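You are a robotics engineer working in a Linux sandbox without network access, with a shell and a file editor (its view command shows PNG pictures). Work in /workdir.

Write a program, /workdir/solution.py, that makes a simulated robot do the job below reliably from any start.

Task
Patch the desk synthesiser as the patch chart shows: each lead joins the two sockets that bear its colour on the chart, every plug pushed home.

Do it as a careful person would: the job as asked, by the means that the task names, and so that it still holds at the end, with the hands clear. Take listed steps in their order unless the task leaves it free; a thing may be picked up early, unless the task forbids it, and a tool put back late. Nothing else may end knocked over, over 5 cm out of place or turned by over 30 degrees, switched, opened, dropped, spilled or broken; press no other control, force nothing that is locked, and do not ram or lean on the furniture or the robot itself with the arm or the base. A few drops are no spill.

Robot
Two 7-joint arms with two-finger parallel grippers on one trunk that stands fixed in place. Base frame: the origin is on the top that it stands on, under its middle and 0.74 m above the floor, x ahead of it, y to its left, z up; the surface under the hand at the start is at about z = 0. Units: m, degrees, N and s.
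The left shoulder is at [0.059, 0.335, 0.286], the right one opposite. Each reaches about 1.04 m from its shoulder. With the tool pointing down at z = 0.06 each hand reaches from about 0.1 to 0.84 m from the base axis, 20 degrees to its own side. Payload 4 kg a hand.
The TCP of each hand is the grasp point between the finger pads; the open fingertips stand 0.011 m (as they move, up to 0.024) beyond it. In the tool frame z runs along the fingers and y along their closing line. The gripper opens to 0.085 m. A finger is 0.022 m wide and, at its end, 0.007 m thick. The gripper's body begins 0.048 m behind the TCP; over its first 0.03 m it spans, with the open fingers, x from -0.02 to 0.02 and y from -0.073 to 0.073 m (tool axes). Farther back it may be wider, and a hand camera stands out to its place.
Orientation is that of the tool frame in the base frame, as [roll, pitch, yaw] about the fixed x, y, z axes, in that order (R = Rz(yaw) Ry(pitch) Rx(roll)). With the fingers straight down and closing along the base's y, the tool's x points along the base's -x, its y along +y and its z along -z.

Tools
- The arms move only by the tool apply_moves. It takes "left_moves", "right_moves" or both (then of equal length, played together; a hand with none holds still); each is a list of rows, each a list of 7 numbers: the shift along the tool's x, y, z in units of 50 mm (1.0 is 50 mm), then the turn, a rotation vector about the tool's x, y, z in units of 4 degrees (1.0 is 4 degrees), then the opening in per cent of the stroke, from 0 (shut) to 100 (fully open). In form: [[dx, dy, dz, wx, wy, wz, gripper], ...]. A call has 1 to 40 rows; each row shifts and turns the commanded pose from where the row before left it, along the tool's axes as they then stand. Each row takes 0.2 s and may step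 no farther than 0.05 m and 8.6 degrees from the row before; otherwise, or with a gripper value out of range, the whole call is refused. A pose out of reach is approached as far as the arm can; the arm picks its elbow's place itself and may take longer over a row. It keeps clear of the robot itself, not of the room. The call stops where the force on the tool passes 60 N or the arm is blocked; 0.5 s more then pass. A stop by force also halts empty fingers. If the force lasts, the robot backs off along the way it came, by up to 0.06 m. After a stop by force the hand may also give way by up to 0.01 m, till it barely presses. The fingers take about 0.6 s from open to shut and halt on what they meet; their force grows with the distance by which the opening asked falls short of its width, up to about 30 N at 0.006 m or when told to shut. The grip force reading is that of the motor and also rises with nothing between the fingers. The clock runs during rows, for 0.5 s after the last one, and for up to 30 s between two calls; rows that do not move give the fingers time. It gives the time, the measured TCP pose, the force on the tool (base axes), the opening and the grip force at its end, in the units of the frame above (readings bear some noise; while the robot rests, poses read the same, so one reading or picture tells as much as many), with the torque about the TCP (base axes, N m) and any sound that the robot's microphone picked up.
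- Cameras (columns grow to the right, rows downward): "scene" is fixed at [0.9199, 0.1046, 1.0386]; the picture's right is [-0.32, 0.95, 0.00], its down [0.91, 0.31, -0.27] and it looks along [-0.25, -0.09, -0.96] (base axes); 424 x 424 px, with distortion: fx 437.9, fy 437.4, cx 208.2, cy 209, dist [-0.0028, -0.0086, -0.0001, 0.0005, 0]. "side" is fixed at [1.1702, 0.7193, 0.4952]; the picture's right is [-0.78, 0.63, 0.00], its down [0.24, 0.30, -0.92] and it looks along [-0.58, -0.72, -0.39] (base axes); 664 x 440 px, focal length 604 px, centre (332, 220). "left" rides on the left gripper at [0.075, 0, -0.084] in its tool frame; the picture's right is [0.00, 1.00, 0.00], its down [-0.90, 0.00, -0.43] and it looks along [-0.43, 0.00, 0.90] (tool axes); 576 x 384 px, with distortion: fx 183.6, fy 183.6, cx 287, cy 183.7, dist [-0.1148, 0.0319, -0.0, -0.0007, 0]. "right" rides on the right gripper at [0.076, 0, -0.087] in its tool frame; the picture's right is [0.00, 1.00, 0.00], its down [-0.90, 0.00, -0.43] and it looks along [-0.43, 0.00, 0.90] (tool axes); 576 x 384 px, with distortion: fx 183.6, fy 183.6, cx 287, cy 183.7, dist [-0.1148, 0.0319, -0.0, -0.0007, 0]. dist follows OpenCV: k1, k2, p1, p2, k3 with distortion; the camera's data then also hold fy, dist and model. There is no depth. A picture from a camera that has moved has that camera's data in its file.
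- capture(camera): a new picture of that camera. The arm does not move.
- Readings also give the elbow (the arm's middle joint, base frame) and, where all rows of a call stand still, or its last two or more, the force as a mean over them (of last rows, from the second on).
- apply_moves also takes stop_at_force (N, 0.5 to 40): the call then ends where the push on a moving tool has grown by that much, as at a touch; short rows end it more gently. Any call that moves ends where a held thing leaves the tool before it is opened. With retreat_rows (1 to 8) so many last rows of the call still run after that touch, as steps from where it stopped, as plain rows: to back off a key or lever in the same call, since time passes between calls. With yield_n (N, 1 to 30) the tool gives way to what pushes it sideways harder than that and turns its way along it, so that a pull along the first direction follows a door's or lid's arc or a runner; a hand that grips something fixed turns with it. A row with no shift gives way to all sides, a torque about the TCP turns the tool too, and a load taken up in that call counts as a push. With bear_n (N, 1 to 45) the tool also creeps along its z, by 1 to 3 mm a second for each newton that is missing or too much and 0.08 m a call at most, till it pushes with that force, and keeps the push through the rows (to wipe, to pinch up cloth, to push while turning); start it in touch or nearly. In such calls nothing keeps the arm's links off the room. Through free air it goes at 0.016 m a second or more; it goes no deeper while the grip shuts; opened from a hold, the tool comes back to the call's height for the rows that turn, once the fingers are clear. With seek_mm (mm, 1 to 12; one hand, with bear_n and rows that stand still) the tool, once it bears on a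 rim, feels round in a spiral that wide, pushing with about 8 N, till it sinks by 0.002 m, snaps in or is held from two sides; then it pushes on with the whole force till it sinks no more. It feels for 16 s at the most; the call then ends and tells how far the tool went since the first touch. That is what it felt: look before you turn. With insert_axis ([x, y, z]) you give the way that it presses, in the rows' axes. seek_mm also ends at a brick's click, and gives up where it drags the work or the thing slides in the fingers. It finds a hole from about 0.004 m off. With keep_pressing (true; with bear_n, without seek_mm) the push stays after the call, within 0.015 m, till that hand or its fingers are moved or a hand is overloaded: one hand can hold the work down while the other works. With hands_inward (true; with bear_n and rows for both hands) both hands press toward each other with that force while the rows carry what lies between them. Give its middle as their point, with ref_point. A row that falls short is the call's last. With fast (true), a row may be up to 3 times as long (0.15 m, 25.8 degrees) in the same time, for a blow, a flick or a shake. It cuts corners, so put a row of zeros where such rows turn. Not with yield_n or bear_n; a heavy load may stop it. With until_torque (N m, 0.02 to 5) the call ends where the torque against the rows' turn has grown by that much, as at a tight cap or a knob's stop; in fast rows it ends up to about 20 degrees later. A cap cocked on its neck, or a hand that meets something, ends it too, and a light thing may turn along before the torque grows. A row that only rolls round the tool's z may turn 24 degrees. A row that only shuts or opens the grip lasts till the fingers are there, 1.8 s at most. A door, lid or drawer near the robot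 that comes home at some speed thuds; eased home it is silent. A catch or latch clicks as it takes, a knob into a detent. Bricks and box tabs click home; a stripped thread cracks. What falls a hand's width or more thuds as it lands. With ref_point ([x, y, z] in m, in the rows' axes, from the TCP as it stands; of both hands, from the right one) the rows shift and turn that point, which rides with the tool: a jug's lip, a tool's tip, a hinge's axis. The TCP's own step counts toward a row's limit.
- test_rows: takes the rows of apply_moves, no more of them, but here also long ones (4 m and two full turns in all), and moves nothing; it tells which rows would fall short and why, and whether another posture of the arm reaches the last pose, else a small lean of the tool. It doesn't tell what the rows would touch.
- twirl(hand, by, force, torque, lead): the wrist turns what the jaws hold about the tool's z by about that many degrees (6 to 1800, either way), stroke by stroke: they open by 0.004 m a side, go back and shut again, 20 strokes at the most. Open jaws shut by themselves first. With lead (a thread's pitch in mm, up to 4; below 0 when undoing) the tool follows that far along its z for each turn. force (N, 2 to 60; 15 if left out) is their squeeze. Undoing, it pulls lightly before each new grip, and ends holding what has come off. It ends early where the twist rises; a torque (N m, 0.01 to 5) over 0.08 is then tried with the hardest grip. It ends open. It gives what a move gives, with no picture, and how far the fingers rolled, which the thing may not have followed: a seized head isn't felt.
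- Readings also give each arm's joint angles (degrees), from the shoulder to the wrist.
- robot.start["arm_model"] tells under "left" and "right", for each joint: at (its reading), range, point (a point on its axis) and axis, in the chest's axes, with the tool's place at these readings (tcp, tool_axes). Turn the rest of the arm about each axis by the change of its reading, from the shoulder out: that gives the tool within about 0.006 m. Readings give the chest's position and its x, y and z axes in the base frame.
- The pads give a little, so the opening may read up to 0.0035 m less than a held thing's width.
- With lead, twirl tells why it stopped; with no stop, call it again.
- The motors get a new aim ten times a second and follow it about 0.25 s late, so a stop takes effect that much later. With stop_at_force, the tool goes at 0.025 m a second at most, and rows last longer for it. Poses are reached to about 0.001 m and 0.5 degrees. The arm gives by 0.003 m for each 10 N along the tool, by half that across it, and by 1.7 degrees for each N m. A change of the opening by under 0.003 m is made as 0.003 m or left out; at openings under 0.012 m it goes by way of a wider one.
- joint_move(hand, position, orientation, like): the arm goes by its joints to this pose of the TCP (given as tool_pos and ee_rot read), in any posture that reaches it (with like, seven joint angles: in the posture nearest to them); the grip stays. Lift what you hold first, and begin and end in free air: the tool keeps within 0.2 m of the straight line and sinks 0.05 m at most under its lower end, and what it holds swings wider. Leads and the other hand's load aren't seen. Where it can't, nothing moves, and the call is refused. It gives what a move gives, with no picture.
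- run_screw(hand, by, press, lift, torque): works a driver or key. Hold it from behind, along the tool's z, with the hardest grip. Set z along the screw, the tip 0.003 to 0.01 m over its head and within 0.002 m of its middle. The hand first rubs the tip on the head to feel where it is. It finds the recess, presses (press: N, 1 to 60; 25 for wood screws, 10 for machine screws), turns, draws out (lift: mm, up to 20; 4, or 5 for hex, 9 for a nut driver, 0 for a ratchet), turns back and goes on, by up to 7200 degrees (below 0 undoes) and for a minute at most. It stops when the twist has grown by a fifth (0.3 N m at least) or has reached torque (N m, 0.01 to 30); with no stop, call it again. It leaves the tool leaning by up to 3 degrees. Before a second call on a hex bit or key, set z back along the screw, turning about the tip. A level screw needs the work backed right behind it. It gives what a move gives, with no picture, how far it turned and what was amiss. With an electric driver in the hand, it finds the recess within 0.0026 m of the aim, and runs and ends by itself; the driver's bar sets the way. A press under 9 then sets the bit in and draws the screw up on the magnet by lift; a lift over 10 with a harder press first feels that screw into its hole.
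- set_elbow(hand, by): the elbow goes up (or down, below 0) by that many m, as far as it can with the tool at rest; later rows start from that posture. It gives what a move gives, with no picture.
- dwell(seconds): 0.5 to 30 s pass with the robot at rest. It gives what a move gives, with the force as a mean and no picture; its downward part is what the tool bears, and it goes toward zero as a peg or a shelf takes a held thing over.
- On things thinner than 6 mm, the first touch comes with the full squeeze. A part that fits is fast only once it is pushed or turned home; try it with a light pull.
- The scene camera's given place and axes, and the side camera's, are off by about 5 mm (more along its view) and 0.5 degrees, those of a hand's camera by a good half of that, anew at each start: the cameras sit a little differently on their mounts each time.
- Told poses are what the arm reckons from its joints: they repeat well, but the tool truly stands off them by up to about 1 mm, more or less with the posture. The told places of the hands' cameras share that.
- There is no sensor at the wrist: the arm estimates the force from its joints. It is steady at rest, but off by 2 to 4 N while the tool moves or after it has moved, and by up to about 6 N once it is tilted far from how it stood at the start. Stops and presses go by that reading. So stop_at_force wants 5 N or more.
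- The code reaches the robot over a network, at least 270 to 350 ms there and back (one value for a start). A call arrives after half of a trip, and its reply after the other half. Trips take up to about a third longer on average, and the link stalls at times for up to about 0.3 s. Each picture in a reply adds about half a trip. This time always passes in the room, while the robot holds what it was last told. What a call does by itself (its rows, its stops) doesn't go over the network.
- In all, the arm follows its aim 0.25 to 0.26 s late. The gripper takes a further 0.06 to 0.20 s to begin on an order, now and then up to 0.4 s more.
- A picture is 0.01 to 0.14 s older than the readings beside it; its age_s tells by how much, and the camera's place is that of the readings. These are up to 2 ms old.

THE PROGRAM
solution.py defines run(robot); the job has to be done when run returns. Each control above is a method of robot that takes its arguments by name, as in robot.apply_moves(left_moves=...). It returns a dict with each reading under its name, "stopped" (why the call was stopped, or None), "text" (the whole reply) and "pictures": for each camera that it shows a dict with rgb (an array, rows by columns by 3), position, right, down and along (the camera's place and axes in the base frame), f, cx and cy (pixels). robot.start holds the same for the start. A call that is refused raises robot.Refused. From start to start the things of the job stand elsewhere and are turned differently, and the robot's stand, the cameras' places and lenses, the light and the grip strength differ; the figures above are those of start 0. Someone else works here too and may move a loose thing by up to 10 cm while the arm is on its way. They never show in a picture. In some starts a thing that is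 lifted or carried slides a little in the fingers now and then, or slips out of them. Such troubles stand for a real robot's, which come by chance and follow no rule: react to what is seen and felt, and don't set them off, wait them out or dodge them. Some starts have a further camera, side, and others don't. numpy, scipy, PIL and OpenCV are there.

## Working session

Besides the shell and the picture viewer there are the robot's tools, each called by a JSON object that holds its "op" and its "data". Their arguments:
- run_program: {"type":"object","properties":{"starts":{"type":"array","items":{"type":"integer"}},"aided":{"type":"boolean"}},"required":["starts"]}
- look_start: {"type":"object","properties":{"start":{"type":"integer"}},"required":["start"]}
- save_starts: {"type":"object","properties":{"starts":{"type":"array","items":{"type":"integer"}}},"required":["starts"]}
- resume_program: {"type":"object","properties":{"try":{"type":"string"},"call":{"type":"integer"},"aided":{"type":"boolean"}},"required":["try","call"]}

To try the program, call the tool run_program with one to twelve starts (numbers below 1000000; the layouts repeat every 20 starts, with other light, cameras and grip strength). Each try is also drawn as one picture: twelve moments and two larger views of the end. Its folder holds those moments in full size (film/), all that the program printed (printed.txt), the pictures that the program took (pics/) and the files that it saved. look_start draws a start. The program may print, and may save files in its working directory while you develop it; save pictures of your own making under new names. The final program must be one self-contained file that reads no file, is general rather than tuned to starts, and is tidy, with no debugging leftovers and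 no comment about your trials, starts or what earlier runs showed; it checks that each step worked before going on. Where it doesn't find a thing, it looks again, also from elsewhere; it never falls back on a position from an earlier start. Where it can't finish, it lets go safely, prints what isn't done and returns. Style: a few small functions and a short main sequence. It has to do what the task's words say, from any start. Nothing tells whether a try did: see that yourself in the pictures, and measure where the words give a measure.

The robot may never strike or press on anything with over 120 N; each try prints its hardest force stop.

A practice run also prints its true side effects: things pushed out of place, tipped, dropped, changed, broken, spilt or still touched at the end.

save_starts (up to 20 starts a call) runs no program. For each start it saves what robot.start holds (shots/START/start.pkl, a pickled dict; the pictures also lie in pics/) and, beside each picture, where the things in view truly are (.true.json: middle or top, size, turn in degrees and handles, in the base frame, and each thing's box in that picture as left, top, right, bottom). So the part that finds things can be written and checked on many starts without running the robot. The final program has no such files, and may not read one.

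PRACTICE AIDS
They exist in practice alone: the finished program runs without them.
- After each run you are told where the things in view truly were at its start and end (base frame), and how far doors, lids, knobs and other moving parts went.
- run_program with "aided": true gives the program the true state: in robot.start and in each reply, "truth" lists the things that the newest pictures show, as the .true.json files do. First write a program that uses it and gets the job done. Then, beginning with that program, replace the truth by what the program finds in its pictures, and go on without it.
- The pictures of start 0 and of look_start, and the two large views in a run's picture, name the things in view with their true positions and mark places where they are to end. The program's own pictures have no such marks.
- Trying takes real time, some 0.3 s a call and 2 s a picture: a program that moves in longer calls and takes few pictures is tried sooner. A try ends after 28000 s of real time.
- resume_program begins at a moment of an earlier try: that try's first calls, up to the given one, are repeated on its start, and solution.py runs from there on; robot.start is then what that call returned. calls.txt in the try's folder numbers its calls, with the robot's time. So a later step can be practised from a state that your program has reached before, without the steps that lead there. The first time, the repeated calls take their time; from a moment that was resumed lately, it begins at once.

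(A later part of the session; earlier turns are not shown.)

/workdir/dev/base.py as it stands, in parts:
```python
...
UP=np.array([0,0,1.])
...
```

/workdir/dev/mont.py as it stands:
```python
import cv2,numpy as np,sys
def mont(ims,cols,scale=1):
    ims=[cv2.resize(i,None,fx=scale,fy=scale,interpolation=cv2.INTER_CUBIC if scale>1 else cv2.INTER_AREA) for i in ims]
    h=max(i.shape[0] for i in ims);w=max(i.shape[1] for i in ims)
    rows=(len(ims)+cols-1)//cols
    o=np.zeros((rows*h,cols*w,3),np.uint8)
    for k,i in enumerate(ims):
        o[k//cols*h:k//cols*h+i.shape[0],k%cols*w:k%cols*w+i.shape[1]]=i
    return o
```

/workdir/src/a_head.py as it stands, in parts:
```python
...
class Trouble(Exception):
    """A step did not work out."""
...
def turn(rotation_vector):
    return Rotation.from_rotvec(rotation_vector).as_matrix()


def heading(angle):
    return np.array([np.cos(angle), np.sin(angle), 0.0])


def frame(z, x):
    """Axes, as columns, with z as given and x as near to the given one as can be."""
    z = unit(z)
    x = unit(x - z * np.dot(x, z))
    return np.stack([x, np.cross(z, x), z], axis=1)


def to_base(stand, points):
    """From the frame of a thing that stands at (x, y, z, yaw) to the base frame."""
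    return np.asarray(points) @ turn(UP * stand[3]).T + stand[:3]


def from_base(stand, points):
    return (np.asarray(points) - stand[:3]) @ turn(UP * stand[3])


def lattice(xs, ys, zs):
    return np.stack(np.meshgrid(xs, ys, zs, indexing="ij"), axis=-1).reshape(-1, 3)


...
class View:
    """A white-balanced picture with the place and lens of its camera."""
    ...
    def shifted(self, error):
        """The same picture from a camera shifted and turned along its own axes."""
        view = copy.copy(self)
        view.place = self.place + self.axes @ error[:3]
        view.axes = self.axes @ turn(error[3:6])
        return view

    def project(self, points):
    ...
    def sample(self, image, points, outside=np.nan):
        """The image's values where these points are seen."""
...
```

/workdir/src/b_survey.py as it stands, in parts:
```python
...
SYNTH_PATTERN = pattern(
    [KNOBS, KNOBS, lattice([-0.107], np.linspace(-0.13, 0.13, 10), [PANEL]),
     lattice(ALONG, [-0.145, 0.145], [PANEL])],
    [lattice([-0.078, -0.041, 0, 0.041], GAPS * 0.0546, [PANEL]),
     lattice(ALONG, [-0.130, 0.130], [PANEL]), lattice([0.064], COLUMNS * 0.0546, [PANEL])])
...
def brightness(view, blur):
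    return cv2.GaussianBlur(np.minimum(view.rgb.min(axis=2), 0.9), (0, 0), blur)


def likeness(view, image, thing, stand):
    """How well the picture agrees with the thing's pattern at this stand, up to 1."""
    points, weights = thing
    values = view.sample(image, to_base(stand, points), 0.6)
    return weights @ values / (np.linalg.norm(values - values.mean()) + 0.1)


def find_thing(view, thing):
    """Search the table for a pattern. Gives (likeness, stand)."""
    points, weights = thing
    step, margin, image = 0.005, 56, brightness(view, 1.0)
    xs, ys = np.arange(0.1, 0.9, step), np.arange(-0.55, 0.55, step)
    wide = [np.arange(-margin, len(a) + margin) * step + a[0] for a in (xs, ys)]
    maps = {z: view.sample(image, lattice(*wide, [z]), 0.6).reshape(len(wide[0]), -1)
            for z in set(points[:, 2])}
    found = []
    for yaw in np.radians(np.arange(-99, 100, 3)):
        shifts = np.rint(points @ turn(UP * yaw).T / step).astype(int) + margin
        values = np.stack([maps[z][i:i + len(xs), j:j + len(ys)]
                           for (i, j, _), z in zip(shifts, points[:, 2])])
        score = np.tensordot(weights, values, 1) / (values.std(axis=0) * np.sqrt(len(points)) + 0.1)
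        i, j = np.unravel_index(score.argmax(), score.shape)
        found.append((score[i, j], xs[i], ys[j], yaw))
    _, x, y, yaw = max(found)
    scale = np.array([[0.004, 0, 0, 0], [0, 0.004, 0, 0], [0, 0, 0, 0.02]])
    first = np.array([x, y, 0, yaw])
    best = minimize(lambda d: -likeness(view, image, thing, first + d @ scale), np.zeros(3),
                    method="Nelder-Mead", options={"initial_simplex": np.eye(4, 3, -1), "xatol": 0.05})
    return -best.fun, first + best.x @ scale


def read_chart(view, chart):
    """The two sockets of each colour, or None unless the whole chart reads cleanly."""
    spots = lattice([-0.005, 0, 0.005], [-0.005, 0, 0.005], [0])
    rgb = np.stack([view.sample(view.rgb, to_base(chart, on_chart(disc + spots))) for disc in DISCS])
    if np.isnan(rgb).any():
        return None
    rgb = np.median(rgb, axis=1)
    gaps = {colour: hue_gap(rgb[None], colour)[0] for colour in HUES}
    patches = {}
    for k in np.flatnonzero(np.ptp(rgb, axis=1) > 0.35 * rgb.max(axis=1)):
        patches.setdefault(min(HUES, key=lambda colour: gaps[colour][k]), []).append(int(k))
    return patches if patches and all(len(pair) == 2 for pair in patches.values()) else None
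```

```bash
cd /workdir; cat > src/c_sockets.py <<'E'
def spot_sockets(view, synth, reach=0.004):
    """The sockets that show clearly within reach of their expected places: (indices, pixels)."""
    step, half = 0.00025, 32
    radius = np.hypot(*np.mgrid[-half:half + 1, -half:half + 1]) * step
    nut = np.clip((radius - 0.0062) / 0.0008, -1, 1) + np.clip((radius - 0.002) / 0.0008, -1, 1) / 2
    spare = int(reach / step)
    span = np.arange(-half - spare, half + spare + 1) * step
    patch = lattice(span, span, [0]).reshape(len(span), len(span), 3)
    grey, indices, pixels = view.rgb.min(axis=2), [], []
    for k, socket in enumerate(SOCKETS):
        seen = view.sample(grey, to_base(synth, socket + patch))
        if np.isnan(seen).any():
            continue
        score = cv2.matchTemplate(seen, nut.astype(np.float32), cv2.TM_CCOEFF_NORMED)
        i, j = np.unravel_index(score.argmax(), score.shape)
        rim = seen[i:i + 2 * half + 1, j:j + 2 * half + 1][np.abs(radius - 0.0076) < 0.0004]
        if score[i, j] > 0.6 and 0 < min(i, j) <= max(i, j) < 2 * spare and rim.min() > 0.7 * np.median(rim) > 0.2:
            indices.append(k)
            pixels.append(view.project(to_base(synth, socket + patch[i + half, j + half])))
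    return indices, np.reshape(pixels, (-1, 2))


def socket_misfit(view, synth, spotted):
    indices, pixels = spotted
    return (view.project(to_base(synth, SOCKETS[indices])) - pixels).ravel() / 0.2


def solve(residuals, spread):
    """Robust least squares for corrections that are expected to lie within this spread of zero."""
    spread = np.asarray(spread)

    def all_residuals(x):
        misfit = residuals(x * spread)
        return np.r_[np.sign(misfit) * 1.5 * np.sqrt(np.log1p((misfit / 1.5) ** 2)), x]
    first = least_squares(lambda x: np.r_[residuals(x * spread), x], np.zeros(len(spread)), loss="soft_l1")
    return least_squares(all_residuals, first.x).x * spread


def fit_mount(views, synth):
    """A hand camera's mounting error and the synthesiser's stand, from several views of it."""
    stands = [settle_thing(view, SYNTH_PATTERN, synth)[1] for view in views]
    spotted = [spot_sockets(view, stand, 0.005) for view, stand in zip(views, stands)]
    for _ in range(2):
        x = solve(lambda x: np.concatenate([socket_misfit(view.shifted(x[:6]), synth + x[6:], spots)
                                            for view, spots in zip(views, spotted)]),
                  [0.003] * 3 + [0.006] * 3 + [0.03, 0.03, 0.001, 0.1])
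        spotted = [spot_sockets(view.shifted(x[:6]), synth + x[6:], 0.002) for view in views]
    if sum(len(indices) >= 5 for indices, _ in spotted) < 3:
        raise Trouble("too few sockets show to calibrate the camera")
    return x[:6], synth + x[6:]


def align(view, synth):
    """The view with its camera put right by the sockets in it, and how many of them show."""
    for reach in (0.004, 0.002):
        spotted = spot_sockets(view, synth, reach)
        view = view.shifted(solve(lambda x: socket_misfit(view.shifted(x), synth, spotted),
                                  [0.001] * 3 + [0.002] * 3))
    return view, len(spotted[0])


E
python3 - <<'E'
s=open('/workdir/src/b_survey.py').read()
a=s.index('def likeness');b=s.index('def find_thing')
s=s[:a]+'''def settle_thing(view, thing, stand):
    """The nearby stand at which a pattern fits the picture best. Gives (likeness up to 1, stand)."""
    points, weights = thing
    image = brightness(view, 1.0)
    scale = np.array([[0.004, 0, 0, 0], [0, 0.004, 0, 0], [0, 0, 0, 0.02]])

    def unlikeness(change):
        values = view.sample(image, to_base(stand + change @ scale, points), 0.6)
        return -weights @ values / (np.linalg.norm(values - values.mean()) + 0.1)
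    first = min(lattice(*[np.arange(-3, 4)] * 2, [-1, 0, 1]), key=unlikeness)
    best = minimize(unlikeness, first, method="Nelder-Mead",
                    options={"initial_simplex": first + np.eye(4, 3, -1) / 2, "xatol": 0.05})
    return -best.fun, stand + best.x @ scale


'''+s[b:]
a=s.index('    scale = np.array([[0.004, 0, 0, 0], [0, 0.004, 0, 0], [0, 0, 0, 0.02]])\n    first = np.array([x');b=s.index('def read_chart')
s=s[:a]+'    return settle_thing(view, thing, np.array([x, y, 0, yaw]))\n\n\n'+s[b:]
open('/workdir/src/b_survey.py','w').write(s)
E
cat > src/e_rig.py <<'E'
# ---------------------------------------------------------------- arms

def leaning(azimuth, lean):
    """Tool axes with the camera toward the azimuth and the wrist leaning that way by lean."""
    return frame(-np.cos(lean) * UP - np.sin(lean) * heading(azimuth), heading(azimuth))


def hand_balls(half_gap):
    """The hand's outline as balls (x, y, z, radius) in the tool frame."""
    pair = [(x, half_gap + 0.004, z, 0.005) for x in (-0.006, 0.006) for z in (0.019, 0.006)]
    pair += [(0, half_gap + 0.009, -0.012, 0.012), (0, half_gap / 2 + 0.028, -0.036, 0.018),
             (0, 0.048, -0.062, 0.021), (0.055, 0.028, -0.157, 0.022)]
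    middle = [(0.078, 0, -0.09, 0.025), (0.045, 0, -0.115, 0.025), (-0.04, 0, -0.09, 0.028)]
    middle += [(0, 0, z, 0.045) for z in np.arange(-0.095, -0.33, -0.04)]
    return np.array(pair + [(x, -y, z, r) for x, y, z, r in pair] + middle)


def arm_strain(hand, shoulder, pose):
    """How awkward a pose is for the arm (0 is easy, over 1 is not to be tried), and its links as balls."""
    upper, fore = 0.421, 0.314
    wrist = pose[0] - 0.31 * pose[1][:, 2]
    span = np.linalg.norm(wrist - shoulder)
    top, _, line = frame(wrist - shoulder, UP).T
    along = np.clip((upper ** 2 - fore ** 2 + span ** 2) / (2 * span), -upper, upper)
    choices = []
    for swivel in np.radians([15, 25, 35, 45, 60]):
        out = np.cos(swivel) * top + SIDE[hand] * np.sin(swivel) * np.cross(top, line)
        elbow = shoulder + along * line + np.sqrt(upper ** 2 - along ** 2) * out
        forearm = frame(wrist - elbow, -out)
        bend, back = pose[1][:, 2] @ forearm, -forearm[:, 2] @ pose[1]
        twist = np.degrees(np.arctan2(SIDE[hand] * bend[1], bend[0]))
        roll = 180 - np.degrees(np.arctan2(SIDE[hand] * back[1], back[0])) % 360
        excess = np.array([(abs(twist) - 125) / 45, (roll - 130) / 40, (-roll - 20) / 60,
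                           (np.degrees(np.arccos(bend[2])) - 95) / 20, (swivel - 0.3) / 0.9,
                           (span - 0.66) / 0.055, (0.36 - span) / 0.08])
        choices.append((np.sum(np.maximum(excess, 0) ** 2), elbow))
    strain, elbow = min(choices, key=lambda choice: choice[0])
    links = np.vstack([np.linspace(shoulder, elbow, 8), np.linspace(elbow, wrist, 7)])
    return strain, np.c_[links, np.full(len(links), 0.05)]


class Rig:
    """The robot's hands and cameras, moved by poses (position, axes) in the base frame."""

    def __init__(self, robot):
        self.robot, self.last = robot, robot.start
        self.cameras = [name for name in ("scene", "side") if name in robot.start["pictures"]]
        self.opening = {hand: 100 for hand in SIDE}
        self.mount = {hand: np.zeros(6) for hand in SIDE}
        self.shoulder = {hand: np.add(robot.start["arm_model"][hand]["point"][1], robot.start["chest position"])
                         for hand in SIDE}

    def pose(self, hand):
        return (np.array(self.last[hand + "_tool_pos"]),
                Rotation.from_euler("xyz", self.last[hand + "_ee_rot"], degrees=True).as_matrix())

    def width(self, hand):
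        return self.last[hand + "_gripper_width"]

    def look(self, camera):
        view = View(camera, self.robot.capture(camera=camera)["pictures"][camera])
        return view.shifted(self.mount[camera]) if camera in SIDE else view

    def play(self, rows, **options):
        self.last = self.robot.apply_moves(**{hand + "_moves": rows[hand] for hand in rows}, **options)

    def grip(self, hand, opening):
        self.opening[hand] = opening
        self.play({hand: [[0, 0, 0, 0, 0, 0, opening]]})

    def wait(self, seconds):
        self.last = self.robot.dwell(seconds=seconds)

    def nudge(self, hand, shift, count=1, **options):
        """Shift the commanded position in equal rows, whatever the hand bears on."""
        step = shift @ self.pose(hand)[1] / count / 0.05
        self.play({hand: [[*step.tolist(), 0, 0, 0, self.opening[hand]]] * count}, **options)

    def move(self, goals, speed=0.2, **options):
        """Take hands straight to their goals, starting and ending gently."""
        legs, count = {}, 2
        for hand, (position, axes) in goals.items():
            start, now = self.pose(hand)
            legs[hand] = position - start, Rotation.from_matrix(now.T @ axes).as_rotvec(), now
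            count = max(count, np.linalg.norm(position - start) / speed / 0.2 * np.pi / 2,
                        np.degrees(np.linalg.norm(legs[hand][1])) / 8.4 * np.pi / 2)
        done = (1 - np.cos(np.linspace(0, np.pi, int(np.ceil(count)) + 1))) / 2
        rows = {hand: [[*(shift @ now @ turn(spin * a) * (b - a) / 0.05).tolist(),
                        *(np.degrees(spin) * (b - a) / 4).tolist(), self.opening[hand]]
                       for a, b in zip(done, done[1:])] for hand, (shift, spin, now) in legs.items()}
        for first in range(0, len(done) - 1, 40):
            self.play({hand: rows[hand][first:first + 40] for hand in rows}, **options)
            if self.last["stopped"]:
                raise Trouble(f"a move was stopped: {self.last['stopped']}")


E
cat > dev/t6.py <<'E'
import sys,pickle,time,glob;sys.path.insert(0,'dev')
exec(''.join(open(f).read() for f in sorted(glob.glob('src/[a-e]*.py'))))
from kin import Kin
s=pickle.load(open('shots/0/start.pkl','rb'))
class R: start=s
rig=Rig(R)
for h in SIDE:
    print(h,arm_strain(h,rig.shoulder[h],rig.pose(h))[0],arm_strain(h,rig.shoulder[h],rig.pose(h))[1][7],s[h+'_elbow'])
for h in SIDE:
  for p in ([0.55,0.06,0.08],[0.62,0.24,0.08],[0.48,-0.1,0.08],[0.6,0.3,0.1],[0.55,-0.25,0.1],[0.45,-0.09,0.08],[0.55,0.3,0.33],[0.55,-0.25,0.33]):
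    print(h,p,[round(float(arm_strain(h,rig.shoulder[h],(np.array(p),leaning(np.radians(180-SIDE[h]*a),np.radians(40))))[0]),1) for a in range(-30,91,10)])
E
python3 dev/t6.py
```

```text
left 0.03251226471714022 [0.21984182 0.38549273 0.67165458 0.05      ] [0.1981, 0.356, 0.6829]
right 0.19893886279638484 [ 0.24178007 -0.44072612  0.64894118  0.05      ] [0.2491, -0.452, 0.642]
left [0.55, 0.06, 0.08] [0.0, 0.0, 0.0, 0.0, 0.0, 0.0, 0.1, 0.2, 0.2, 0.0, 0.3, 0.5, 0.5]
left [0.62, 0.24, 0.08] [0.0, 0.0, 0.0, 0.0, 0.1, 0.2, 0.2, 0.0, 0.3, 0.5, 0.6, 0.6, 0.5]
left [0.48, -0.1, 0.08] [0.0, 0.0, 0.0, 0.0, 0.0, 0.0, 0.0, 0.0, 0.1, 0.1, 0.0, 0.4, 0.7]
left [0.6, 0.3, 0.1] [0.0, 0.0, 0.0, 0.1, 0.2, 0.2, 0.0, 0.2, 0.4, 0.5, 0.5, 0.5, 0.5]
left [0.55, -0.25, 0.1] [3.1, 1.3, 0.3, 0.0, 0.0, 0.0, 0.0, 0.0, 0.0, 0.2, 1.1, 2.6, 2.1]
left [0.45, -0.09, 0.08] [0.0, 0.0, 0.0, 0.0, 0.0, 0.0, 0.0, 0.0, 0.1, 0.2, 0.1, 0.1, 0.4]
left [0.55, 0.3, 0.33] [0.0, 0.0, 0.0, 0.0, 0.2, 0.6, 1.4, 2.5, 1.9, 1.5, 1.2, 1.0, 0.8]
left [0.55, -0.25, 0.33] [7.5, 4.4, 2.2, 0.9, 0.2, 0.0, 0.0, 0.1, 0.5, 1.1, 2.1, 3.9, 3.4]
right [0.55, 0.06, 0.08] [0.0, 0.0, 0.0, 0.0, 0.0, 0.0, 0.0, 0.0, 0.1, 0.0, 0.6, 0.8, 0.9]
right [0.62, 0.24, 0.08] [4.7, 2.4, 0.9, 0.1, 0.0, 0.0, 0.0, 0.0, 0.2, 0.8, 2.2, 2.5, 2.2]
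right [0.48, -0.1, 0.08] [0.0, 0.0, 0.0, 0.2, 0.5, 0.8, 1.1, 1.1, 0.8, 0.1, 0.0, 0.2, 0.3]
right [0.6, 0.3, 0.1] [8.9, 5.5, 3.0, 1.3, 0.4, 0.0, 0.0, 0.0, 0.2, 0.9, 2.2, 3.2, 3.0]
right [0.55, -0.25, 0.1] [0.0, 0.0, 0.2, 0.4, 0.6, 0.6, 0.5, 0.0, 0.1, 0.3, 0.4, 0.4, 0.4]
right [0.45, -0.09, 0.08] [0.0, 0.0, 0.0, 0.3, 0.8, 1.2, 1.4, 1.3, 1.4, 0.6, 0.1, 0.1, 0.2]
right [0.55, 0.3, 0.33] [12.3, 8.3, 5.1, 2.9, 1.4, 0.6, 0.2, 0.2, 0.6, 1.2, 5.4, 4.6, 4.5]
right [0.55, -0.25, 0.33] [0.0, 0.0, 0.0, 0.0, 0.0, 0.4, 1.0, 1.9, 2.2, 1.7, 1.4, 1.2, 1.0]
```

```bash
cd /workdir; ls runs/005_start0/pics | grep png | tr '\n' ' '; cat > src/f_desk.py <<'E'
# ---------------------------------------------------------------- keeping clear

def box_gap(points, low, high):
    return np.linalg.norm(np.maximum(np.maximum(low - points, points - high), 0), axis=-1)


def crowding(gaps, radii):
    """A penalty that passes 1 where balls come within a few millimetres of something."""
    return np.sum(2 * np.maximum(1 - (gaps - radii) / np.minimum(0.7 * radii, 0.02), 0) ** 2)


class Desk:
    """What is known of the job: where the synthesiser and the chart stand, and what is plugged in."""

    def __init__(self, synth, chart):
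        self.synth, self.chart = synth, chart
        self.patches, self.seated = {}, set()

    def socket(self, index):
        return to_base(self.synth, SOCKETS[index])

    def gaps(self, points):
        """Distance from each point to the synthesiser, the plugs in it and the chart."""
        local, board = from_base(self.synth, points), from_base(self.chart, points)
        gaps = [box_gap(local, [-0.12, -0.15, 0], [0.075, 0.15, PANEL])]
        gaps += [box_gap(local, knob - 0.008, knob + 0.008) for knob in KNOBS]
        gaps += [box_gap(local, SOCKETS[k] - 0.005, SOCKETS[k] + [0.005, 0.005, 0.05]) for k in self.seated]
        face = board @ [np.sin(CHART_SLANT), 0, np.cos(CHART_SLANT)]
        gaps += [box_gap(np.c_[board, face], [-0.18, -0.215, 0, -1], [0.005, 0.215, 0.265, 0.003])]
        return np.min(gaps, axis=0)


def body(rig, hand, pose, opening=None):
    """Strain and balls of a hand and its arm at a pose."""
    strain, links = arm_strain(hand, rig.shoulder[hand], pose)
    balls = hand_balls(max(0.005, 0.000425 * (rig.opening[hand] if opening is None else opening)))
    return strain, np.vstack([np.c_[balls[:, :3] @ pose[1].T + pose[0], balls[:, 3]], links])


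def cost(rig, desk, goals, opening=None):
    """Strain and crowding with these hands at their goals and any other where it is."""
    bodies = {hand: body(rig, hand, goals[hand], opening) if hand in goals else body(rig, hand, rig.pose(hand))
              for hand in SIDE}
    total = 0
    for hand in goals:
        (strain, balls), others = bodies[hand], bodies[OTHER[hand]][1]
        apart = np.linalg.norm(balls[:, None, :3] - others[:, :3], axis=-1) - others[:, 3]
        total += strain + crowding(np.minimum(desk.gaps(balls[:, :3]), apart.min(axis=1)), balls[:, 3])
    return total


def between(start, goal, part):
    spin = Rotation.from_matrix(start[1].T @ goal[1]).as_rotvec()
    return start[0] + part * (goal[0] - start[0]), start[1] @ turn(part * spin)


def travel(rig, desk, hand, goal, floor=0.0, speed=0.25):
    """Go to a pose straight, or by way of the lowest level above floor that is clear."""
    start, routes = rig.pose(hand), []
    for level in [floor] + [z for z in (0.16, 0.24, 0.34) if z > floor]:
        stops = [(p + UP * max(level - p[2], 0), axes) for p, axes in (start, goal)]
        worst = max(cost(rig, desk, {hand: between(*stops, part)}) for part in np.linspace(0.1, 0.9, 9))
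        routes.append((max(worst, 0.8) + level, stops))
    for stop in min(routes, key=lambda route: route[0])[1] + [goal]:
        here = rig.pose(hand)
        if np.linalg.norm(stop[0] - here[0]) > 0.003 or not np.allclose(stop[1], here[1], atol=0.02):
            rig.move({hand: stop}, speed)


def rest_pose(hand):
    return np.array([0.36, 0.52 * SIDE[hand], 0.32]), leaning(np.pi + 0.8 * SIDE[hand], 0)


def park(rig, desk, hand):
    travel(rig, desk, hand, rest_pose(hand), floor=0.2)


# ---------------------------------------------------------------- survey

def vantage_views(rig):
    """Pictures of the whole desk: from the fixed cameras, then from each hand held high."""
    for camera in rig.cameras:
        yield rig.look(camera)
    for x, hand in itertools.product((0.5, 0.58), SIDE):
        rig.move({hand: (np.array([x, 0.1 * SIDE[hand], 0.34]), leaning(np.pi + 1.3 * SIDE[hand], -0.15))})
        view = rig.look(hand)
        rig.move({hand: rest_pose(hand)})
        yield view


def find_desk(rig):
    """Find the synthesiser and the chart, and read the chart."""
    synth = chart = patches = None
    for view in vantage_views(rig):
        if synth is None:
            likeness, stand = find_thing(view, SYNTH_PATTERN)
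            synth = stand if likeness > 0.75 else None
        if patches is None:
            likeness, chart = find_thing(view, CHART_PATTERN)
            patches = read_chart(view, chart) if likeness > 0.75 else None
        if synth is not None and patches:
            desk = Desk(synth, chart)
            desk.patches = patches
            return desk
    raise Trouble("the synthesiser or its chart can't be made out")


def calibrate(rig, desk, hand):
    """Look at the sockets from several sides to learn how the hand's camera sits."""
    side, views = SIDE[hand], []
    for x, y, z, swing, lean in ((0.0, 0.11, 0.17, -75, -10), (0.0, 0.06, 0.15, -45, 5), (0.04, 0.07, 0.15, -10, 5),
                                 (0.04, 0.05, 0.16, 10, 25), (0.07, -0.02, 0.14, 25, 35)):
        options = [(to_base(desk.synth, [x, side * y, z]),
                    leaning(desk.synth[3] + np.pi - side * np.radians(swing + extra), np.radians(lean)))
                   for extra in (0, -15, 15, -30, 30)]
        travel(rig, desk, hand, min(options, key=lambda pose: max(cost(rig, desk, {hand: pose}), 0.4)))
        rig.wait(0.5)
        views.append(rig.look(hand))
    rig.mount[hand], desk.synth = fit_mount(views, desk.synth)
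    park(rig, desk, hand)


def survey(rig):
    rig.move({hand: (rig.pose(hand)[0] * [1, 1, 0] + 0.34 * UP, rig.pose(hand)[1]) for hand in SIDE})
    rig.move({hand: rest_pose(hand) for hand in SIDE})
    desk = find_desk(rig)
    for hand in SIDE:
        calibrate(rig, desk, hand)
    return desk


E
cat > dev/hook.py <<'E'


import pickle as _pk, sys as _sys, time as _time, traceback as _tb
_LOG=[]
def note(*a): _LOG.append(('note',' '.join(str(np.round(x,4).tolist() if isinstance(x,(np.ndarray,float)) else x) for x in a)))
class _Spy:
    def __init__(s,r): s.r=r; s.start=r.start; s.Refused=r.Refused; s.n=0; _LOG.append(('start',s.slim(r.start)))
    def slim(s,o):
        o=dict(o); o['pictures']={c:dict(p,rgb=cv2.imencode('.png',p['rgb'])[1]) for c,p in o.get('pictures',{}).items()}; return o
    def __getattr__(s,k):
        def f(**kw):
            o=getattr(s.r,k)(**kw); s.n+=1; st=[]; fr=_sys._getframe(1)
            while fr and len(st)<7: st.append(fr.f_code.co_name); fr=fr.f_back
            _LOG.append(('call',s.n,k,kw,s.slim(o),st))
            if 'truth' in o: s.truth=o['truth']
            return o
        return f
_run=run
def run(robot):
    t=_time.time(); c=_time.process_time()
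    try: _run(_Spy(robot))
    except BaseException: note(_tb.format_exc()); print(_tb.format_exc()[-600:])
    finally: note('real',round(_time.time()-t),'cpu',round(_time.process_time()-c)); _pk.dump(_LOG,open('log.pkl','wb'))
E
cat > dev/build.sh <<'E'
#!/bin/bash
# usage: build.sh main.py
cd /workdir; cat src/[a-y]_*.py $1 dev/hook.py > solution.py; python3 -m pyflakes solution.py 2>/dev/null | head; python3 -c "import solution" ; wc -l solution.py
E
chmod +x dev/build.sh
cat > dev/lg.py <<'E'
import sys,pickle,glob,re,os;sys.path.insert(0,'/workdir/dev')
from mont import *
exec(''.join(open(f).read() for f in sorted(glob.glob('/workdir/src/[a-y]_*.py'))))
np.set_printoptions(precision=4,suppress=True,linewidth=200)
def note(*a): pass
def batch(k=-1):
    ds=sorted(glob.glob('/workdir/runs/*'),key=lambda d:(d.split('/')[-1][:3],int(d.split('start')[-1])));ids=sorted({d.split('/')[-1][:3] for d in ds}); i=ids[k] if isinstance(k,int) else k
    return [d for d in ds if d.split('/')[-1][:3]==i]
def load(d):
    if not os.path.exists(d): d='/workdir/runs/'+d
    return pickle.load(open(d+'/log.pkl','rb'))
def pic(e):
    c=e[3]['camera'];p=dict(e[4]['pictures'][c]);p['rgb']=cv2.imdecode(p['rgb'],1);return c,p
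def caps(L):
    out=[];last=L[0][1];mount={h:np.zeros(6) for h in SIDE};synth=None
    for e in L:
        if e[0]=='note':
            m=re.match(r'mount (\w+) (\[.*?\]) (\[.*?\])',e[1])
            if m: mount=dict(mount);mount[m[1]]=np.array(eval(m[2]));synth=np.array(eval(m[3]))
        if e[0]!='call':continue
        if e[2]=='capture': out.append(dict(n=e[1],e=e,cam=e[3]['camera'],st=e[5],last=last,mount=mount,synth=synth,truth=e[4].get('truth')))
        elif 'clock' in e[4]: last=e[4]
    return out
def vw(c):
    cam,p=pic(c['e']);v=View(cam,p);v.raw=p['rgb'];return v.shifted(c['mount'][cam]) if cam in SIDE else v
def pose_of(r,h): return np.array(r[h+'_tool_pos']),Rotation.from_euler('xyz',r[h+'_ee_rot'],degrees=True).as_matrix()
def notes(L): return [e[1] for e in L if e[0]=='note']
E
cat > dev/m1.py <<'E'
def run(robot):
    rig = Rig(robot)
    desk = survey(rig)
    note('patches',desk.patches); note('chart',desk.chart)
    for h in SIDE: note('mount',h,rig.mount[h],desk.synth)
    rig.look('scene')
    for h in SIDE:
        for x in (-0.15,0.0):
            travel(rig,desk,h,(to_base(desk.synth,[x,SIDE[h]*0.3,0.15]),leaning(desk.synth[3]+np.pi+SIDE[h]*1.57,0)),floor=0.15)
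            rig.look(h)
        park(rig,desk,h)
E
sed -i 's/    rig.mount\[hand\], desk.synth = fit_mount(views, desk.synth)/&\n    note("mount", hand, rig.mount[hand], desk.synth)  # DEV/' src/f_desk.py
dev/build.sh dev/m1.py
```

```text
000_left.png 000_right.png 000_scene.png 000_side.png 006_right.png 013_right.png 014_left.png 016_side.png 044_right.png 045_left.png 046_side.png 050_right.png 051_left.png 052_side.png 521 solution.py
```

{"op": "run_program", "data": {"starts": [0,1,2,6,8,12,15,16,17,19], "aided": true}}

```text
start 0: the program ran to its end; ended at 28 s after 18 calls; force stops 0; side effects: none; picture: runs/011_start0/film.png
truly, at the start (base frame, m): red patch lead middle [0.371, -0.239, 0.002]; red plug middle [0.427, -0.167, 0.005], turned 165.0 degrees; red plug middle [0.386, -0.149, 0.005], turned 158.0 degrees; yellow patch lead middle [0.6, 0.36, 0.002]; yellow plug middle [0.668, 0.299, 0.005], turned -137.0 degrees; yellow plug middle [0.632, 0.274, 0.005], turned -142.0 degrees; blue patch lead middle [0.531, -0.249, 0.002]; blue plug middle [0.543, -0.158, 0.005], turned 1.0 degrees; blue plug middle [0.499, -0.164, 0.005], turned -170.0 degrees; green patch lead middle [0.473, 0.385, 0.002]; green plug middle [0.462, 0.295, 0.005], turned 162.0 degrees; green plug middle [0.42, 0.311, 0.005], turned -126.0 degrees; orange patch lead middle [0.681, -0.242, 0.002]; orange plug middle [0.694, -0.151, 0.005], turned -171.0 degrees; orange plug middle [0.651, -0.156, 0.005], turned -173.0 degrees; purple patch lead middle [0.537, 0.352, 0.002]
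truly, at the end (base frame, m): red patch lead middle [0.371, -0.239, 0.002]; red plug middle [0.427, -0.167, 0.005], turned 165.0 degrees; red plug middle [0.386, -0.149, 0.005], turned 158.0 degrees; yellow patch lead middle [0.6, 0.36, 0.002]; yellow plug middle [0.668, 0.299, 0.005], turned -137.0 degrees; yellow plug middle [0.632, 0.274, 0.005], turned -142.0 degrees; blue patch lead middle [0.531, -0.249, 0.002]; blue plug middle [0.543, -0.158, 0.005], turned 1.0 degrees; blue plug middle [0.499, -0.164, 0.005], turned -170.0 degrees; green patch lead middle [0.473, 0.385, 0.002]; green plug middle [0.462, 0.295, 0.005], turned 162.0 degrees; green plug middle [0.42, 0.311, 0.005], turned -126.0 degrees; orange patch lead middle [0.681, -0.242, 0.002]; orange plug middle [0.694, -0.151, 0.005], turned -171.0 degrees; orange plug middle [0.651, -0.156, 0.005], turned -173.0 degrees; purple patch lead middle [0.537, 0.352, 0.002]
 "solution.py", line 519, in run
    try: _run(_Spy(robot))
         ~~~~^^^^^^^^^^^^^
  File "solution.py", line 490, in run
    desk = survey(rig)
  File "solution.py", line 484, in survey
    calibrate(rig, desk, hand)
    ~~~~~~~~~^^^^^^^^^^^^^^^^^
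  File "solution.py", line 474, in calibrate
    rig.mount[hand], desk.synth = fit_mount(views, desk.synth)
                                  ~~~~~~~~~^^^^^^^^^^^^^^^^^^^
  File "solution.py", line 247, in fit_mount
    raise Trouble("too few sockets show to calibrate the camera")
<run_path>.Trouble: too few sockets show to calibrate the camera

start 1: the program ran to its end; ended at 87 s after 50 calls; force stops 0; side effects: none; picture: runs/011_start1/film.png
truly, at the start (base frame, m): red patch lead middle [0.467, -0.232, 0.003]; red plug middle [0.479, -0.141, 0.005], turned 5.0 degrees; red plug middle [0.434, -0.148, 0.005], turned 6.0 degrees; yellow patch lead middle [0.679, 0.367, 0.002]; yellow plug middle [0.661, 0.278, 0.005], turned 163.0 degrees; yellow plug middle [0.621, 0.296, 0.005], turned 158.0 degrees; blue patch lead middle [0.516, -0.268, 0.004]; blue plug middle [0.563, -0.186, 0.005], turned 163.0 degrees; blue plug middle [0.521, -0.18, 0.005], turned 161.0 degrees; green patch lead middle [0.428, 0.355, 0.002]; green plug middle [0.466, 0.272, 0.005], turned -167.0 degrees; green plug middle [0.423, 0.264, 0.005], turned -73.0 degrees; orange patch lead middle [0.7, -0.226, 0.002]; orange plug middle [0.695, -0.135, 0.005], turned -159.0 degrees; orange plug middle [0.653, -0.148, 0.005], turned -161.0 degrees; purple patch lead middle [0.546, 0.353, 0.002]
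truly, at the end (base frame, m): red patch lead middle [0.467, -0.232, 0.003]; red plug middle [0.479, -0.141, 0.005], turned 5.0 degrees; red plug middle [0.434, -0.148, 0.005], turned 6.0 degrees; yellow patch lead middle [0.679, 0.367, 0.002]; yellow plug middle [0.661, 0.278, 0.005], turned 163.0 degrees; yellow plug middle [0.621, 0.296, 0.005], turned 158.0 degrees; blue patch lead middle [0.516, -0.268, 0.004]; blue plug middle [0.563, -0.186, 0.005], turned 163.0 degrees; blue plug middle [0.521, -0.18, 0.005], turned 161.0 degrees; green patch lead middle [0.428, 0.355, 0.002]; green plug middle [0.466, 0.272, 0.005], turned -167.0 degrees; green plug middle [0.423, 0.264, 0.005], turned -73.0 degrees; orange patch lead middle [0.7, -0.226, 0.002]; orange plug middle [0.695, -0.135, 0.005], turned -159.0 degrees; orange plug middle [0.653, -0.148, 0.005], turned -161.0 degrees; purple patch lead middle [0.546, 0.353, 0.002]

start 2: the program ran to its end; ended at 89 s after 51 calls; force stops 0; side effects: none; picture: runs/011_start2/film.png
truly, at the start (base frame, m): red patch lead middle [0.482, -0.243, 0.002]; red plug middle [0.49, -0.152, 0.005], turned -163.0 degrees; red plug middle [0.446, -0.159, 0.005], turned -170.0 degrees; yellow patch lead middle [0.679, 0.243, 0.002]; yellow plug middle [0.708, 0.156, 0.005], turned -167.0 degrees; yellow plug middle [0.664, 0.152, 0.005], turned -172.0 degrees; blue patch lead middle [0.568, -0.224, 0.002]; blue plug middle [0.581, -0.134, 0.005], turned 1.0 degrees; blue plug middle [0.537, -0.139, 0.005], turned -171.0 degrees; green patch lead middle [0.463, 0.377, 0.002]; green plug middle [0.479, 0.287, 0.005], turned 179.0 degrees; green plug middle [0.435, 0.29, 0.005], turned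 -101.0 degrees; orange patch lead middle [0.652, -0.243, 0.002]; orange plug middle [0.698, -0.164, 0.005], turned 167.0 degrees; orange plug middle [0.656, -0.152, 0.005], turned 165.0 degrees; purple patch lead middle [0.53, 0.379, 0.002]
truly, at the end (base frame, m): red patch lead middle [0.482, -0.243, 0.002]; red plug middle [0.49, -0.152, 0.005], turned -163.0 degrees; red plug middle [0.446, -0.159, 0.005], turned -170.0 degrees; yellow patch lead middle [0.679, 0.243, 0.002]; yellow plug middle [0.708, 0.156, 0.005], turned -167.0 degrees; yellow plug middle [0.664, 0.152, 0.005], turned -172.0 degrees; blue patch lead middle [0.568, -0.224, 0.002]; blue plug middle [0.581, -0.134, 0.005], turned 1.0 degrees; blue plug middle [0.537, -0.139, 0.005], turned -171.0 degrees; green patch lead middle [0.463, 0.377, 0.002]; green plug middle [0.479, 0.287, 0.005], turned 179.0 degrees; green plug middle [0.435, 0.29, 0.005], turned -101.0 degrees; orange patch lead middle [0.652, -0.243, 0.002]; orange plug middle [0.698, -0.164, 0.005], turned 167.0 degrees; orange plug middle [0.656, -0.152, 0.005], turned 165.0 degrees; purple patch lead middle [0.53, 0.379, 0.002]

start 6: the program ran to its end; ended at 87 s after 50 calls; force stops 0; side effects: none; picture: runs/011_start6/film.png
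truly, at the start (base frame, m): red patch lead middle [0.425, -0.258, 0.002]; red plug middle [0.441, -0.169, 0.005], turned 6.0 degrees; red plug middle [0.398, -0.171, 0.005], turned -175.0 degrees; yellow patch lead middle [0.655, 0.319, 0.002]; yellow plug middle [0.672, 0.23, 0.005], turned -175.0 degrees; yellow plug middle [0.628, 0.232, 0.005], turned -180.0 degrees; blue patch lead middle [0.45, -0.267, 0.006]; blue plug middle [0.454, -0.179, 0.005], turned -12.0 degrees; blue plug middle [0.466, -0.181, 0.005], turned 2.0 degrees; green patch lead middle [0.438, 0.394, 0.002]; green plug middle [0.42, 0.304, 0.005], turned 157.0 degrees; green plug middle [0.38, 0.323, 0.005], turned -109.0 degrees; orange patch lead middle [0.541, -0.246, 0.002]; orange plug middle [0.601, -0.176, 0.005], turned -30.0 degrees; orange plug middle [0.561, -0.158, 0.005], turned 157.0 degrees; purple patch lead middle [0.512, 0.364, 0.002]
truly, at the end (base frame, m): red patch lead middle [0.425, -0.258, 0.002]; red plug middle [0.441, -0.169, 0.005], turned 6.0 degrees; red plug middle [0.398, -0.171, 0.005], turned -175.0 degrees; yellow patch lead middle [0.655, 0.319, 0.002]; yellow plug middle [0.672, 0.23, 0.005], turned -175.0 degrees; yellow plug middle [0.628, 0.232, 0.005], turned -180.0 degrees; blue patch lead middle [0.45, -0.267, 0.006]; blue plug middle [0.454, -0.179, 0.005], turned -12.0 degrees; blue plug middle [0.466, -0.181, 0.005], turned 2.0 degrees; green patch lead middle [0.438, 0.394, 0.002]; green plug middle [0.42, 0.304, 0.005], turned 157.0 degrees; green plug middle [0.38, 0.323, 0.005], turned -109.0 degrees; orange patch lead middle [0.541, -0.246, 0.002]; orange plug middle [0.601, -0.176, 0.005], turned -30.0 degrees; orange plug middle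 [0.561, -0.158, 0.005], turned 157.0 degrees; purple patch lead middle [0.512, 0.364, 0.002]

start 8: the program ran to its end; ended at 88 s after 50 calls; force stops 0; side effects: none; picture: runs/011_start8/film.png
truly, at the start (base frame, m): red patch lead middle [0.462, -0.229, 0.002]; red plug middle [0.463, -0.139, 0.005], turned -158.0 degrees; red plug middle [0.425, -0.146, 0.005], turned -167.0 degrees; yellow patch lead middle [0.7, 0.386, 0.002]; yellow plug middle [0.676, 0.298, 0.005], turned 159.0 degrees; yellow plug middle [0.637, 0.319, 0.005], turned 155.0 degrees; blue patch lead middle [0.536, -0.272, 0.005]; blue plug middle [0.557, -0.189, 0.006], turned -166.0 degrees; blue plug middle [0.529, -0.185, 0.005], turned -171.0 degrees; green patch lead middle [0.47, 0.356, 0.002]; green plug middle [0.493, 0.268, 0.005], turned -177.0 degrees; green plug middle [0.449, 0.268, 0.005], turned -83.0 degrees; orange patch lead middle [0.687, -0.25, 0.002]; orange plug middle [0.704, -0.161, 0.005], turned -173.0 degrees; orange plug middle [0.66, -0.163, 0.005], turned -175.0 degrees; purple patch lead middle [0.608, 0.376, 0.002]
truly, at the end (base frame, m): red patch lead middle [0.462, -0.229, 0.002]; red plug middle [0.463, -0.139, 0.005], turned -158.0 degrees; red plug middle [0.425, -0.146, 0.005], turned -167.0 degrees; yellow patch lead middle [0.7, 0.386, 0.002]; yellow plug middle [0.676, 0.298, 0.005], turned 159.0 degrees; yellow plug middle [0.637, 0.319, 0.005], turned 155.0 degrees; blue patch lead middle [0.536, -0.272, 0.005]; blue plug middle [0.557, -0.189, 0.006], turned -166.0 degrees; blue plug middle [0.529, -0.185, 0.005], turned -171.0 degrees; green patch lead middle [0.47, 0.356, 0.002]; green plug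 middle [0.493, 0.268, 0.005], turned -177.0 degrees; green plug middle [0.449, 0.268, 0.005], turned -83.0 degrees; orange patch lead middle [0.687, -0.25, 0.002]; orange plug middle [0.704, -0.161, 0.005], turned -173.0 degrees; orange plug middle [0.66, -0.163, 0.005], turned -175.0 degrees; purple patch lead middle [0.608, 0.376, 0.002]

start 12: the program ran to its end; ended at 28 s after 18 calls; force stops 0; side effects: none; picture: runs/011_start12/film.png
truly, at the start (base frame, m): red patch lead middle [0.435, -0.295, 0.002]; red plug middle [0.44, -0.204, 0.005], turned -161.0 degrees; red plug middle [0.397, -0.213, 0.005], turned -168.0 degrees; yellow patch lead middle [0.626, 0.305, 0.004]; yellow plug middle [0.647, 0.212, 0.005], turned 3.0 degrees; yellow plug middle [0.611, 0.222, 0.005], turned 7.0 degrees; blue patch lead middle [0.522, -0.275, 0.002]; blue plug middle [0.562, -0.193, 0.005], turned -17.0 degrees; blue plug middle [0.519, -0.184, 0.005], turned 172.0 degrees; green patch lead middle [0.473, 0.305, 0.002]; green plug middle [0.486, 0.215, 0.005], turned 177.0 degrees; green plug middle [0.442, 0.219, 0.005], turned -89.0 degrees; orange patch lead middle [0.641, -0.289, 0.002]; orange plug middle [0.7, -0.219, 0.005], turned 158.0 degrees; orange plug middle [0.66, -0.2, 0.005], turned 156.0 degrees; purple patch lead middle [0.576, 0.305, 0.004]
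truly, at the end (base frame, m): red patch lead middle [0.435, -0.295, 0.002]; red plug middle [0.44, -0.204, 0.005], turned -161.0 degrees; red plug middle [0.397, -0.213, 0.005], turned -168.0 degrees; yellow patch lead middle [0.626, 0.305, 0.004]; yellow plug middle [0.647, 0.212, 0.005], turned 3.0 degrees; yellow plug middle [0.611, 0.222, 0.005], turned 7.0 degrees; blue patch lead middle [0.522, -0.275, 0.002]; blue plug middle [0.562, -0.193, 0.005], turned -17.0 degrees; blue plug middle [0.519, -0.184, 0.005], turned 172.0 degrees; green patch lead middle [0.473, 0.305, 0.002]; green plug middle [0.486, 0.215, 0.005], turned 177.0 degrees; green plug middle [0.442, 0.219, 0.005], turned -89.0 degrees; orange patch lead middle [0.641, -0.289, 0.002]; orange plug middle [0.7, -0.219, 0.005], turned 158.0 degrees; orange plug middle [0.66, -0.2, 0.005], turned 156.0 degrees; purple patch lead middle [0.576, 0.305, 0.004]
 "solution.py", line 519, in run
    try: _run(_Spy(robot))
         ~~~~^^^^^^^^^^^^^
  File "solution.py", line 490, in run
    desk = survey(rig)
  File "solution.py", line 484, in survey
    calibrate(rig, desk, hand)
    ~~~~~~~~~^^^^^^^^^^^^^^^^^
  File "solution.py", line 474, in calibrate
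    rig.mount[hand], desk.synth = fit_mount(views, desk.synth)
                                  ~~~~~~~~~^^^^^^^^^^^^^^^^^^^
  File "solution.py", line 247, in fit_mount
    raise Trouble("too few sockets show to calibrate the camera")
<run_path>.Trouble: too few sockets show to calibrate the camera

start 15: the program ran to its end; ended at 90 s after 56 calls; force stops 0; side effects: none; picture: runs/011_start15/film.png
truly, at the start (base frame, m): red patch lead middle [0.124, -0.19, 0.002]; red plug middle [0.215, -0.185, 0.005], turned 115.0 degrees; red plug middle [0.202, -0.142, 0.005], turned 108.0 degrees; yellow patch lead middle [0.753, 0.055, 0.002]; yellow plug middle [0.689, -0.011, 0.005], turned 130.0 degrees; yellow plug middle [0.666, 0.027, 0.005], turned 126.0 degrees; blue patch lead middle [0.217, -0.269, 0.002]; blue plug middle [0.296, -0.224, 0.005], turned -51.0 degrees; blue plug middle [0.265, -0.192, 0.005], turned 137.0 degrees; green patch lead middle [0.569, 0.256, 0.002]; green plug middle [0.55, 0.167, 0.005], turned 156.0 degrees; green plug middle [0.51, 0.186, 0.005], turned -110.0 degrees; orange patch lead middle [0.252, -0.365, 0.002]; orange plug middle [0.327, -0.314, 0.005], turned 142.0 degrees; orange plug middle [0.295, -0.285, 0.005], turned 140.0 degrees; purple patch lead middle [0.678, 0.173, 0.002]
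truly, at the end (base frame, m): red patch lead middle [0.124, -0.19, 0.002]; red plug middle [0.215, -0.185, 0.005], turned 115.0 degrees; red plug middle [0.202, -0.142, 0.005], turned 108.0 degrees; yellow patch lead middle [0.753, 0.055, 0.002]; yellow plug middle [0.689, -0.011, 0.005], turned 130.0 degrees; yellow plug middle [0.666, 0.027, 0.005], turned 126.0 degrees; blue patch lead middle [0.217, -0.269, 0.002]; blue plug middle [0.296, -0.224, 0.005], turned -51.0 degrees; blue plug middle [0.265, -0.192, 0.005], turned 137.0 degrees; green patch lead middle [0.569, 0.256, 0.002]; green plug middle [0.55, 0.167, 0.005], turned 156.0 degrees; green plug middle [0.51, 0.186, 0.005], turned -110.0 degrees; orange patch lead middle [0.252, -0.365, 0.002]; orange plug middle [0.327, -0.314, 0.005], turned 142.0 degrees; orange plug middle [0.295, -0.285, 0.005], turned 140.0 degrees; purple patch lead middle [0.678, 0.173, 0.002]

start 16: the program ran to its end; ended at 87 s after 51 calls; force stops 0; side effects: none; picture: runs/011_start16/film.png
truly, at the start (base frame, m): red patch lead middle [0.406, -0.203, 0.002]; red plug middle [0.459, -0.129, 0.005], turned 166.0 degrees; red plug middle [0.418, -0.113, 0.005], turned 159.0 degrees; yellow patch lead middle [0.655, 0.433, 0.002]; yellow plug middle [0.688, 0.348, 0.005], turned -165.0 degrees; yellow plug middle [0.644, 0.342, 0.005], turned -169.0 degrees; blue patch lead middle [0.63, -0.078, 0.002]; blue plug middle [0.7, -0.021, 0.005], turned -5.0 degrees; blue plug middle [0.657, -0.017, 0.005], turned 175.0 degrees; green patch lead middle [0.472, 0.422, 0.002]; green plug middle [0.459, 0.332, 0.005], turned 160.0 degrees; green plug middle [0.418, 0.349, 0.005], turned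 -106.0 degrees; orange patch lead middle [0.661, -0.196, 0.002]; orange plug middle [0.649, -0.105, 0.005], turned 82.0 degrees; orange plug middle [0.608, -0.122, 0.005], turned 138.0 degrees; purple patch lead middle [0.577, 0.417, 0.002]
truly, at the end (base frame, m): red patch lead middle [0.406, -0.203, 0.002]; red plug middle [0.459, -0.129, 0.005], turned 166.0 degrees; red plug middle [0.418, -0.113, 0.005], turned 159.0 degrees; yellow patch lead middle [0.655, 0.433, 0.002]; yellow plug middle [0.688, 0.348, 0.005], turned -165.0 degrees; yellow plug middle [0.644, 0.342, 0.005], turned -169.0 degrees; blue patch lead middle [0.63, -0.078, 0.002]; blue plug middle [0.7, -0.021, 0.005], turned -5.0 degrees; blue plug middle [0.657, -0.017, 0.005], turned 175.0 degrees; green patch lead middle [0.472, 0.422, 0.002]; green plug middle [0.459, 0.332, 0.005], turned 160.0 degrees; green plug middle [0.418, 0.349, 0.005], turned -106.0 degrees; orange patch lead middle [0.661, -0.196, 0.002]; orange plug middle [0.649, -0.105, 0.005], turned 82.0 degrees; orange plug middle [0.608, -0.122, 0.005], turned 138.0 degrees; purple patch lead middle [0.577, 0.417, 0.002]

start 17: the program ran to its end; ended at 84 s after 50 calls; force stops 0; side effects: none; picture: runs/011_start17/film.png
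truly, at the start (base frame, m): red patch lead middle [0.499, -0.232, 0.002]; red plug middle [0.485, -0.14, 0.005], turned -155.0 degrees; red plug middle [0.446, -0.16, 0.005], turned -156.0 degrees; yellow patch lead middle [0.682, 0.353, 0.002]; yellow plug middle [0.681, 0.262, 0.005], turned 174.0 degrees; yellow plug middle [0.638, 0.273, 0.005], turned 169.0 degrees; blue patch lead middle [0.582, -0.257, 0.005]; blue plug middle [0.595, -0.174, 0.006], turned -166.0 degrees; blue plug middle [0.568, -0.169, 0.005], turned -169.0 degrees; green patch lead middle [0.325, 0.346, 0.002]; green plug middle [0.395, 0.287, 0.005], turned -142.0 degrees; green plug middle [0.359, 0.261, 0.005], turned -48.0 degrees; orange patch lead middle [0.629, -0.264, 0.002]; orange plug middle [0.677, -0.186, 0.005], turned -21.0 degrees; orange plug middle [0.635, -0.173, 0.005], turned 164.0 degrees; purple patch lead middle [0.508, 0.357, 0.002]
truly, at the end (base frame, m): red patch lead middle [0.499, -0.232, 0.002]; red plug middle [0.485, -0.14, 0.005], turned -155.0 degrees; red plug middle [0.446, -0.16, 0.005], turned -156.0 degrees; yellow patch lead middle [0.682, 0.353, 0.002]; yellow plug middle [0.681, 0.262, 0.005], turned 174.0 degrees; yellow plug middle [0.638, 0.273, 0.005], turned 169.0 degrees; blue patch lead middle [0.582, -0.257, 0.005]; blue plug middle [0.595, -0.174, 0.006], turned -166.0 degrees; blue plug middle [0.568, -0.169, 0.005], turned -169.0 degrees; green patch lead middle [0.325, 0.346, 0.002]; green plug middle [0.395, 0.287, 0.005], turned -142.0 degrees; green plug middle [0.359, 0.261, 0.005], turned -48.0 degrees; orange patch lead middle [0.629, -0.264, 0.002]; orange plug middle [0.677, -0.186, 0.005], turned -21.0 degrees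; orange plug middle [0.635, -0.173, 0.005], turned 164.0 degrees; purple patch lead middle [0.508, 0.357, 0.002]

start 19: the program ran to its end; ended at 84 s after 50 calls; force stops 0; side effects: none; picture: runs/011_start19/film.png
truly, at the start (base frame, m): red patch lead middle [0.387, -0.286, 0.002]; red plug middle [0.433, -0.208, 0.005], turned 172.0 degrees; red plug middle [0.391, -0.195, 0.005], turned 165.0 degrees; yellow patch lead middle [0.632, 0.232, 0.002]; yellow plug middle [0.651, 0.143, 0.005], turned -174.0 degrees; yellow plug middle [0.607, 0.144, 0.005], turned -178.0 degrees; blue patch lead middle [0.533, -0.286, 0.002]; blue plug middle [0.525, -0.195, 0.005], turned 14.0 degrees; blue plug middle [0.483, -0.21, 0.005], turned -157.0 degrees; green patch lead middle [0.434, 0.336, 0.002]; green plug middle [0.43, 0.245, 0.005], turned 166.0 degrees; green plug middle [0.388, 0.258, 0.005], turned -100.0 degrees; orange patch lead middle [0.654, -0.22, 0.002]; orange plug middle [0.641, -0.13, 0.005], turned -154.0 degrees; orange plug middle [0.6, -0.147, 0.005], turned -156.0 degrees; purple patch lead middle [0.587, 0.332, 0.002]
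truly, at the end (base frame, m): red patch lead middle [0.387, -0.286, 0.002]; red plug middle [0.433, -0.208, 0.005], turned 172.0 degrees; red plug middle [0.391, -0.195, 0.005], turned 165.0 degrees; yellow patch lead middle [0.632, 0.232, 0.002]; yellow plug middle [0.651, 0.143, 0.005], turned -174.0 degrees; yellow plug middle [0.607, 0.144, 0.005], turned -178.0 degrees; blue patch lead middle [0.533, -0.286, 0.002]; blue plug middle [0.525, -0.195, 0.005], turned 14.0 degrees; blue plug middle [0.483, -0.21, 0.005], turned -157.0 degrees; green patch lead middle [0.434, 0.336, 0.002]; green plug middle [0.43, 0.245, 0.005], turned 166.0 degrees; green plug middle [0.388, 0.258, 0.005], turned -100.0 degrees; orange patch lead middle [0.654, -0.22, 0.002]; orange plug middle [0.641, -0.13, 0.005], turned -154.0 degrees; orange plug middle [0.6, -0.147, 0.005], turned -156.0 degrees; purple patch lead middle [0.587, 0.332, 0.002]
```

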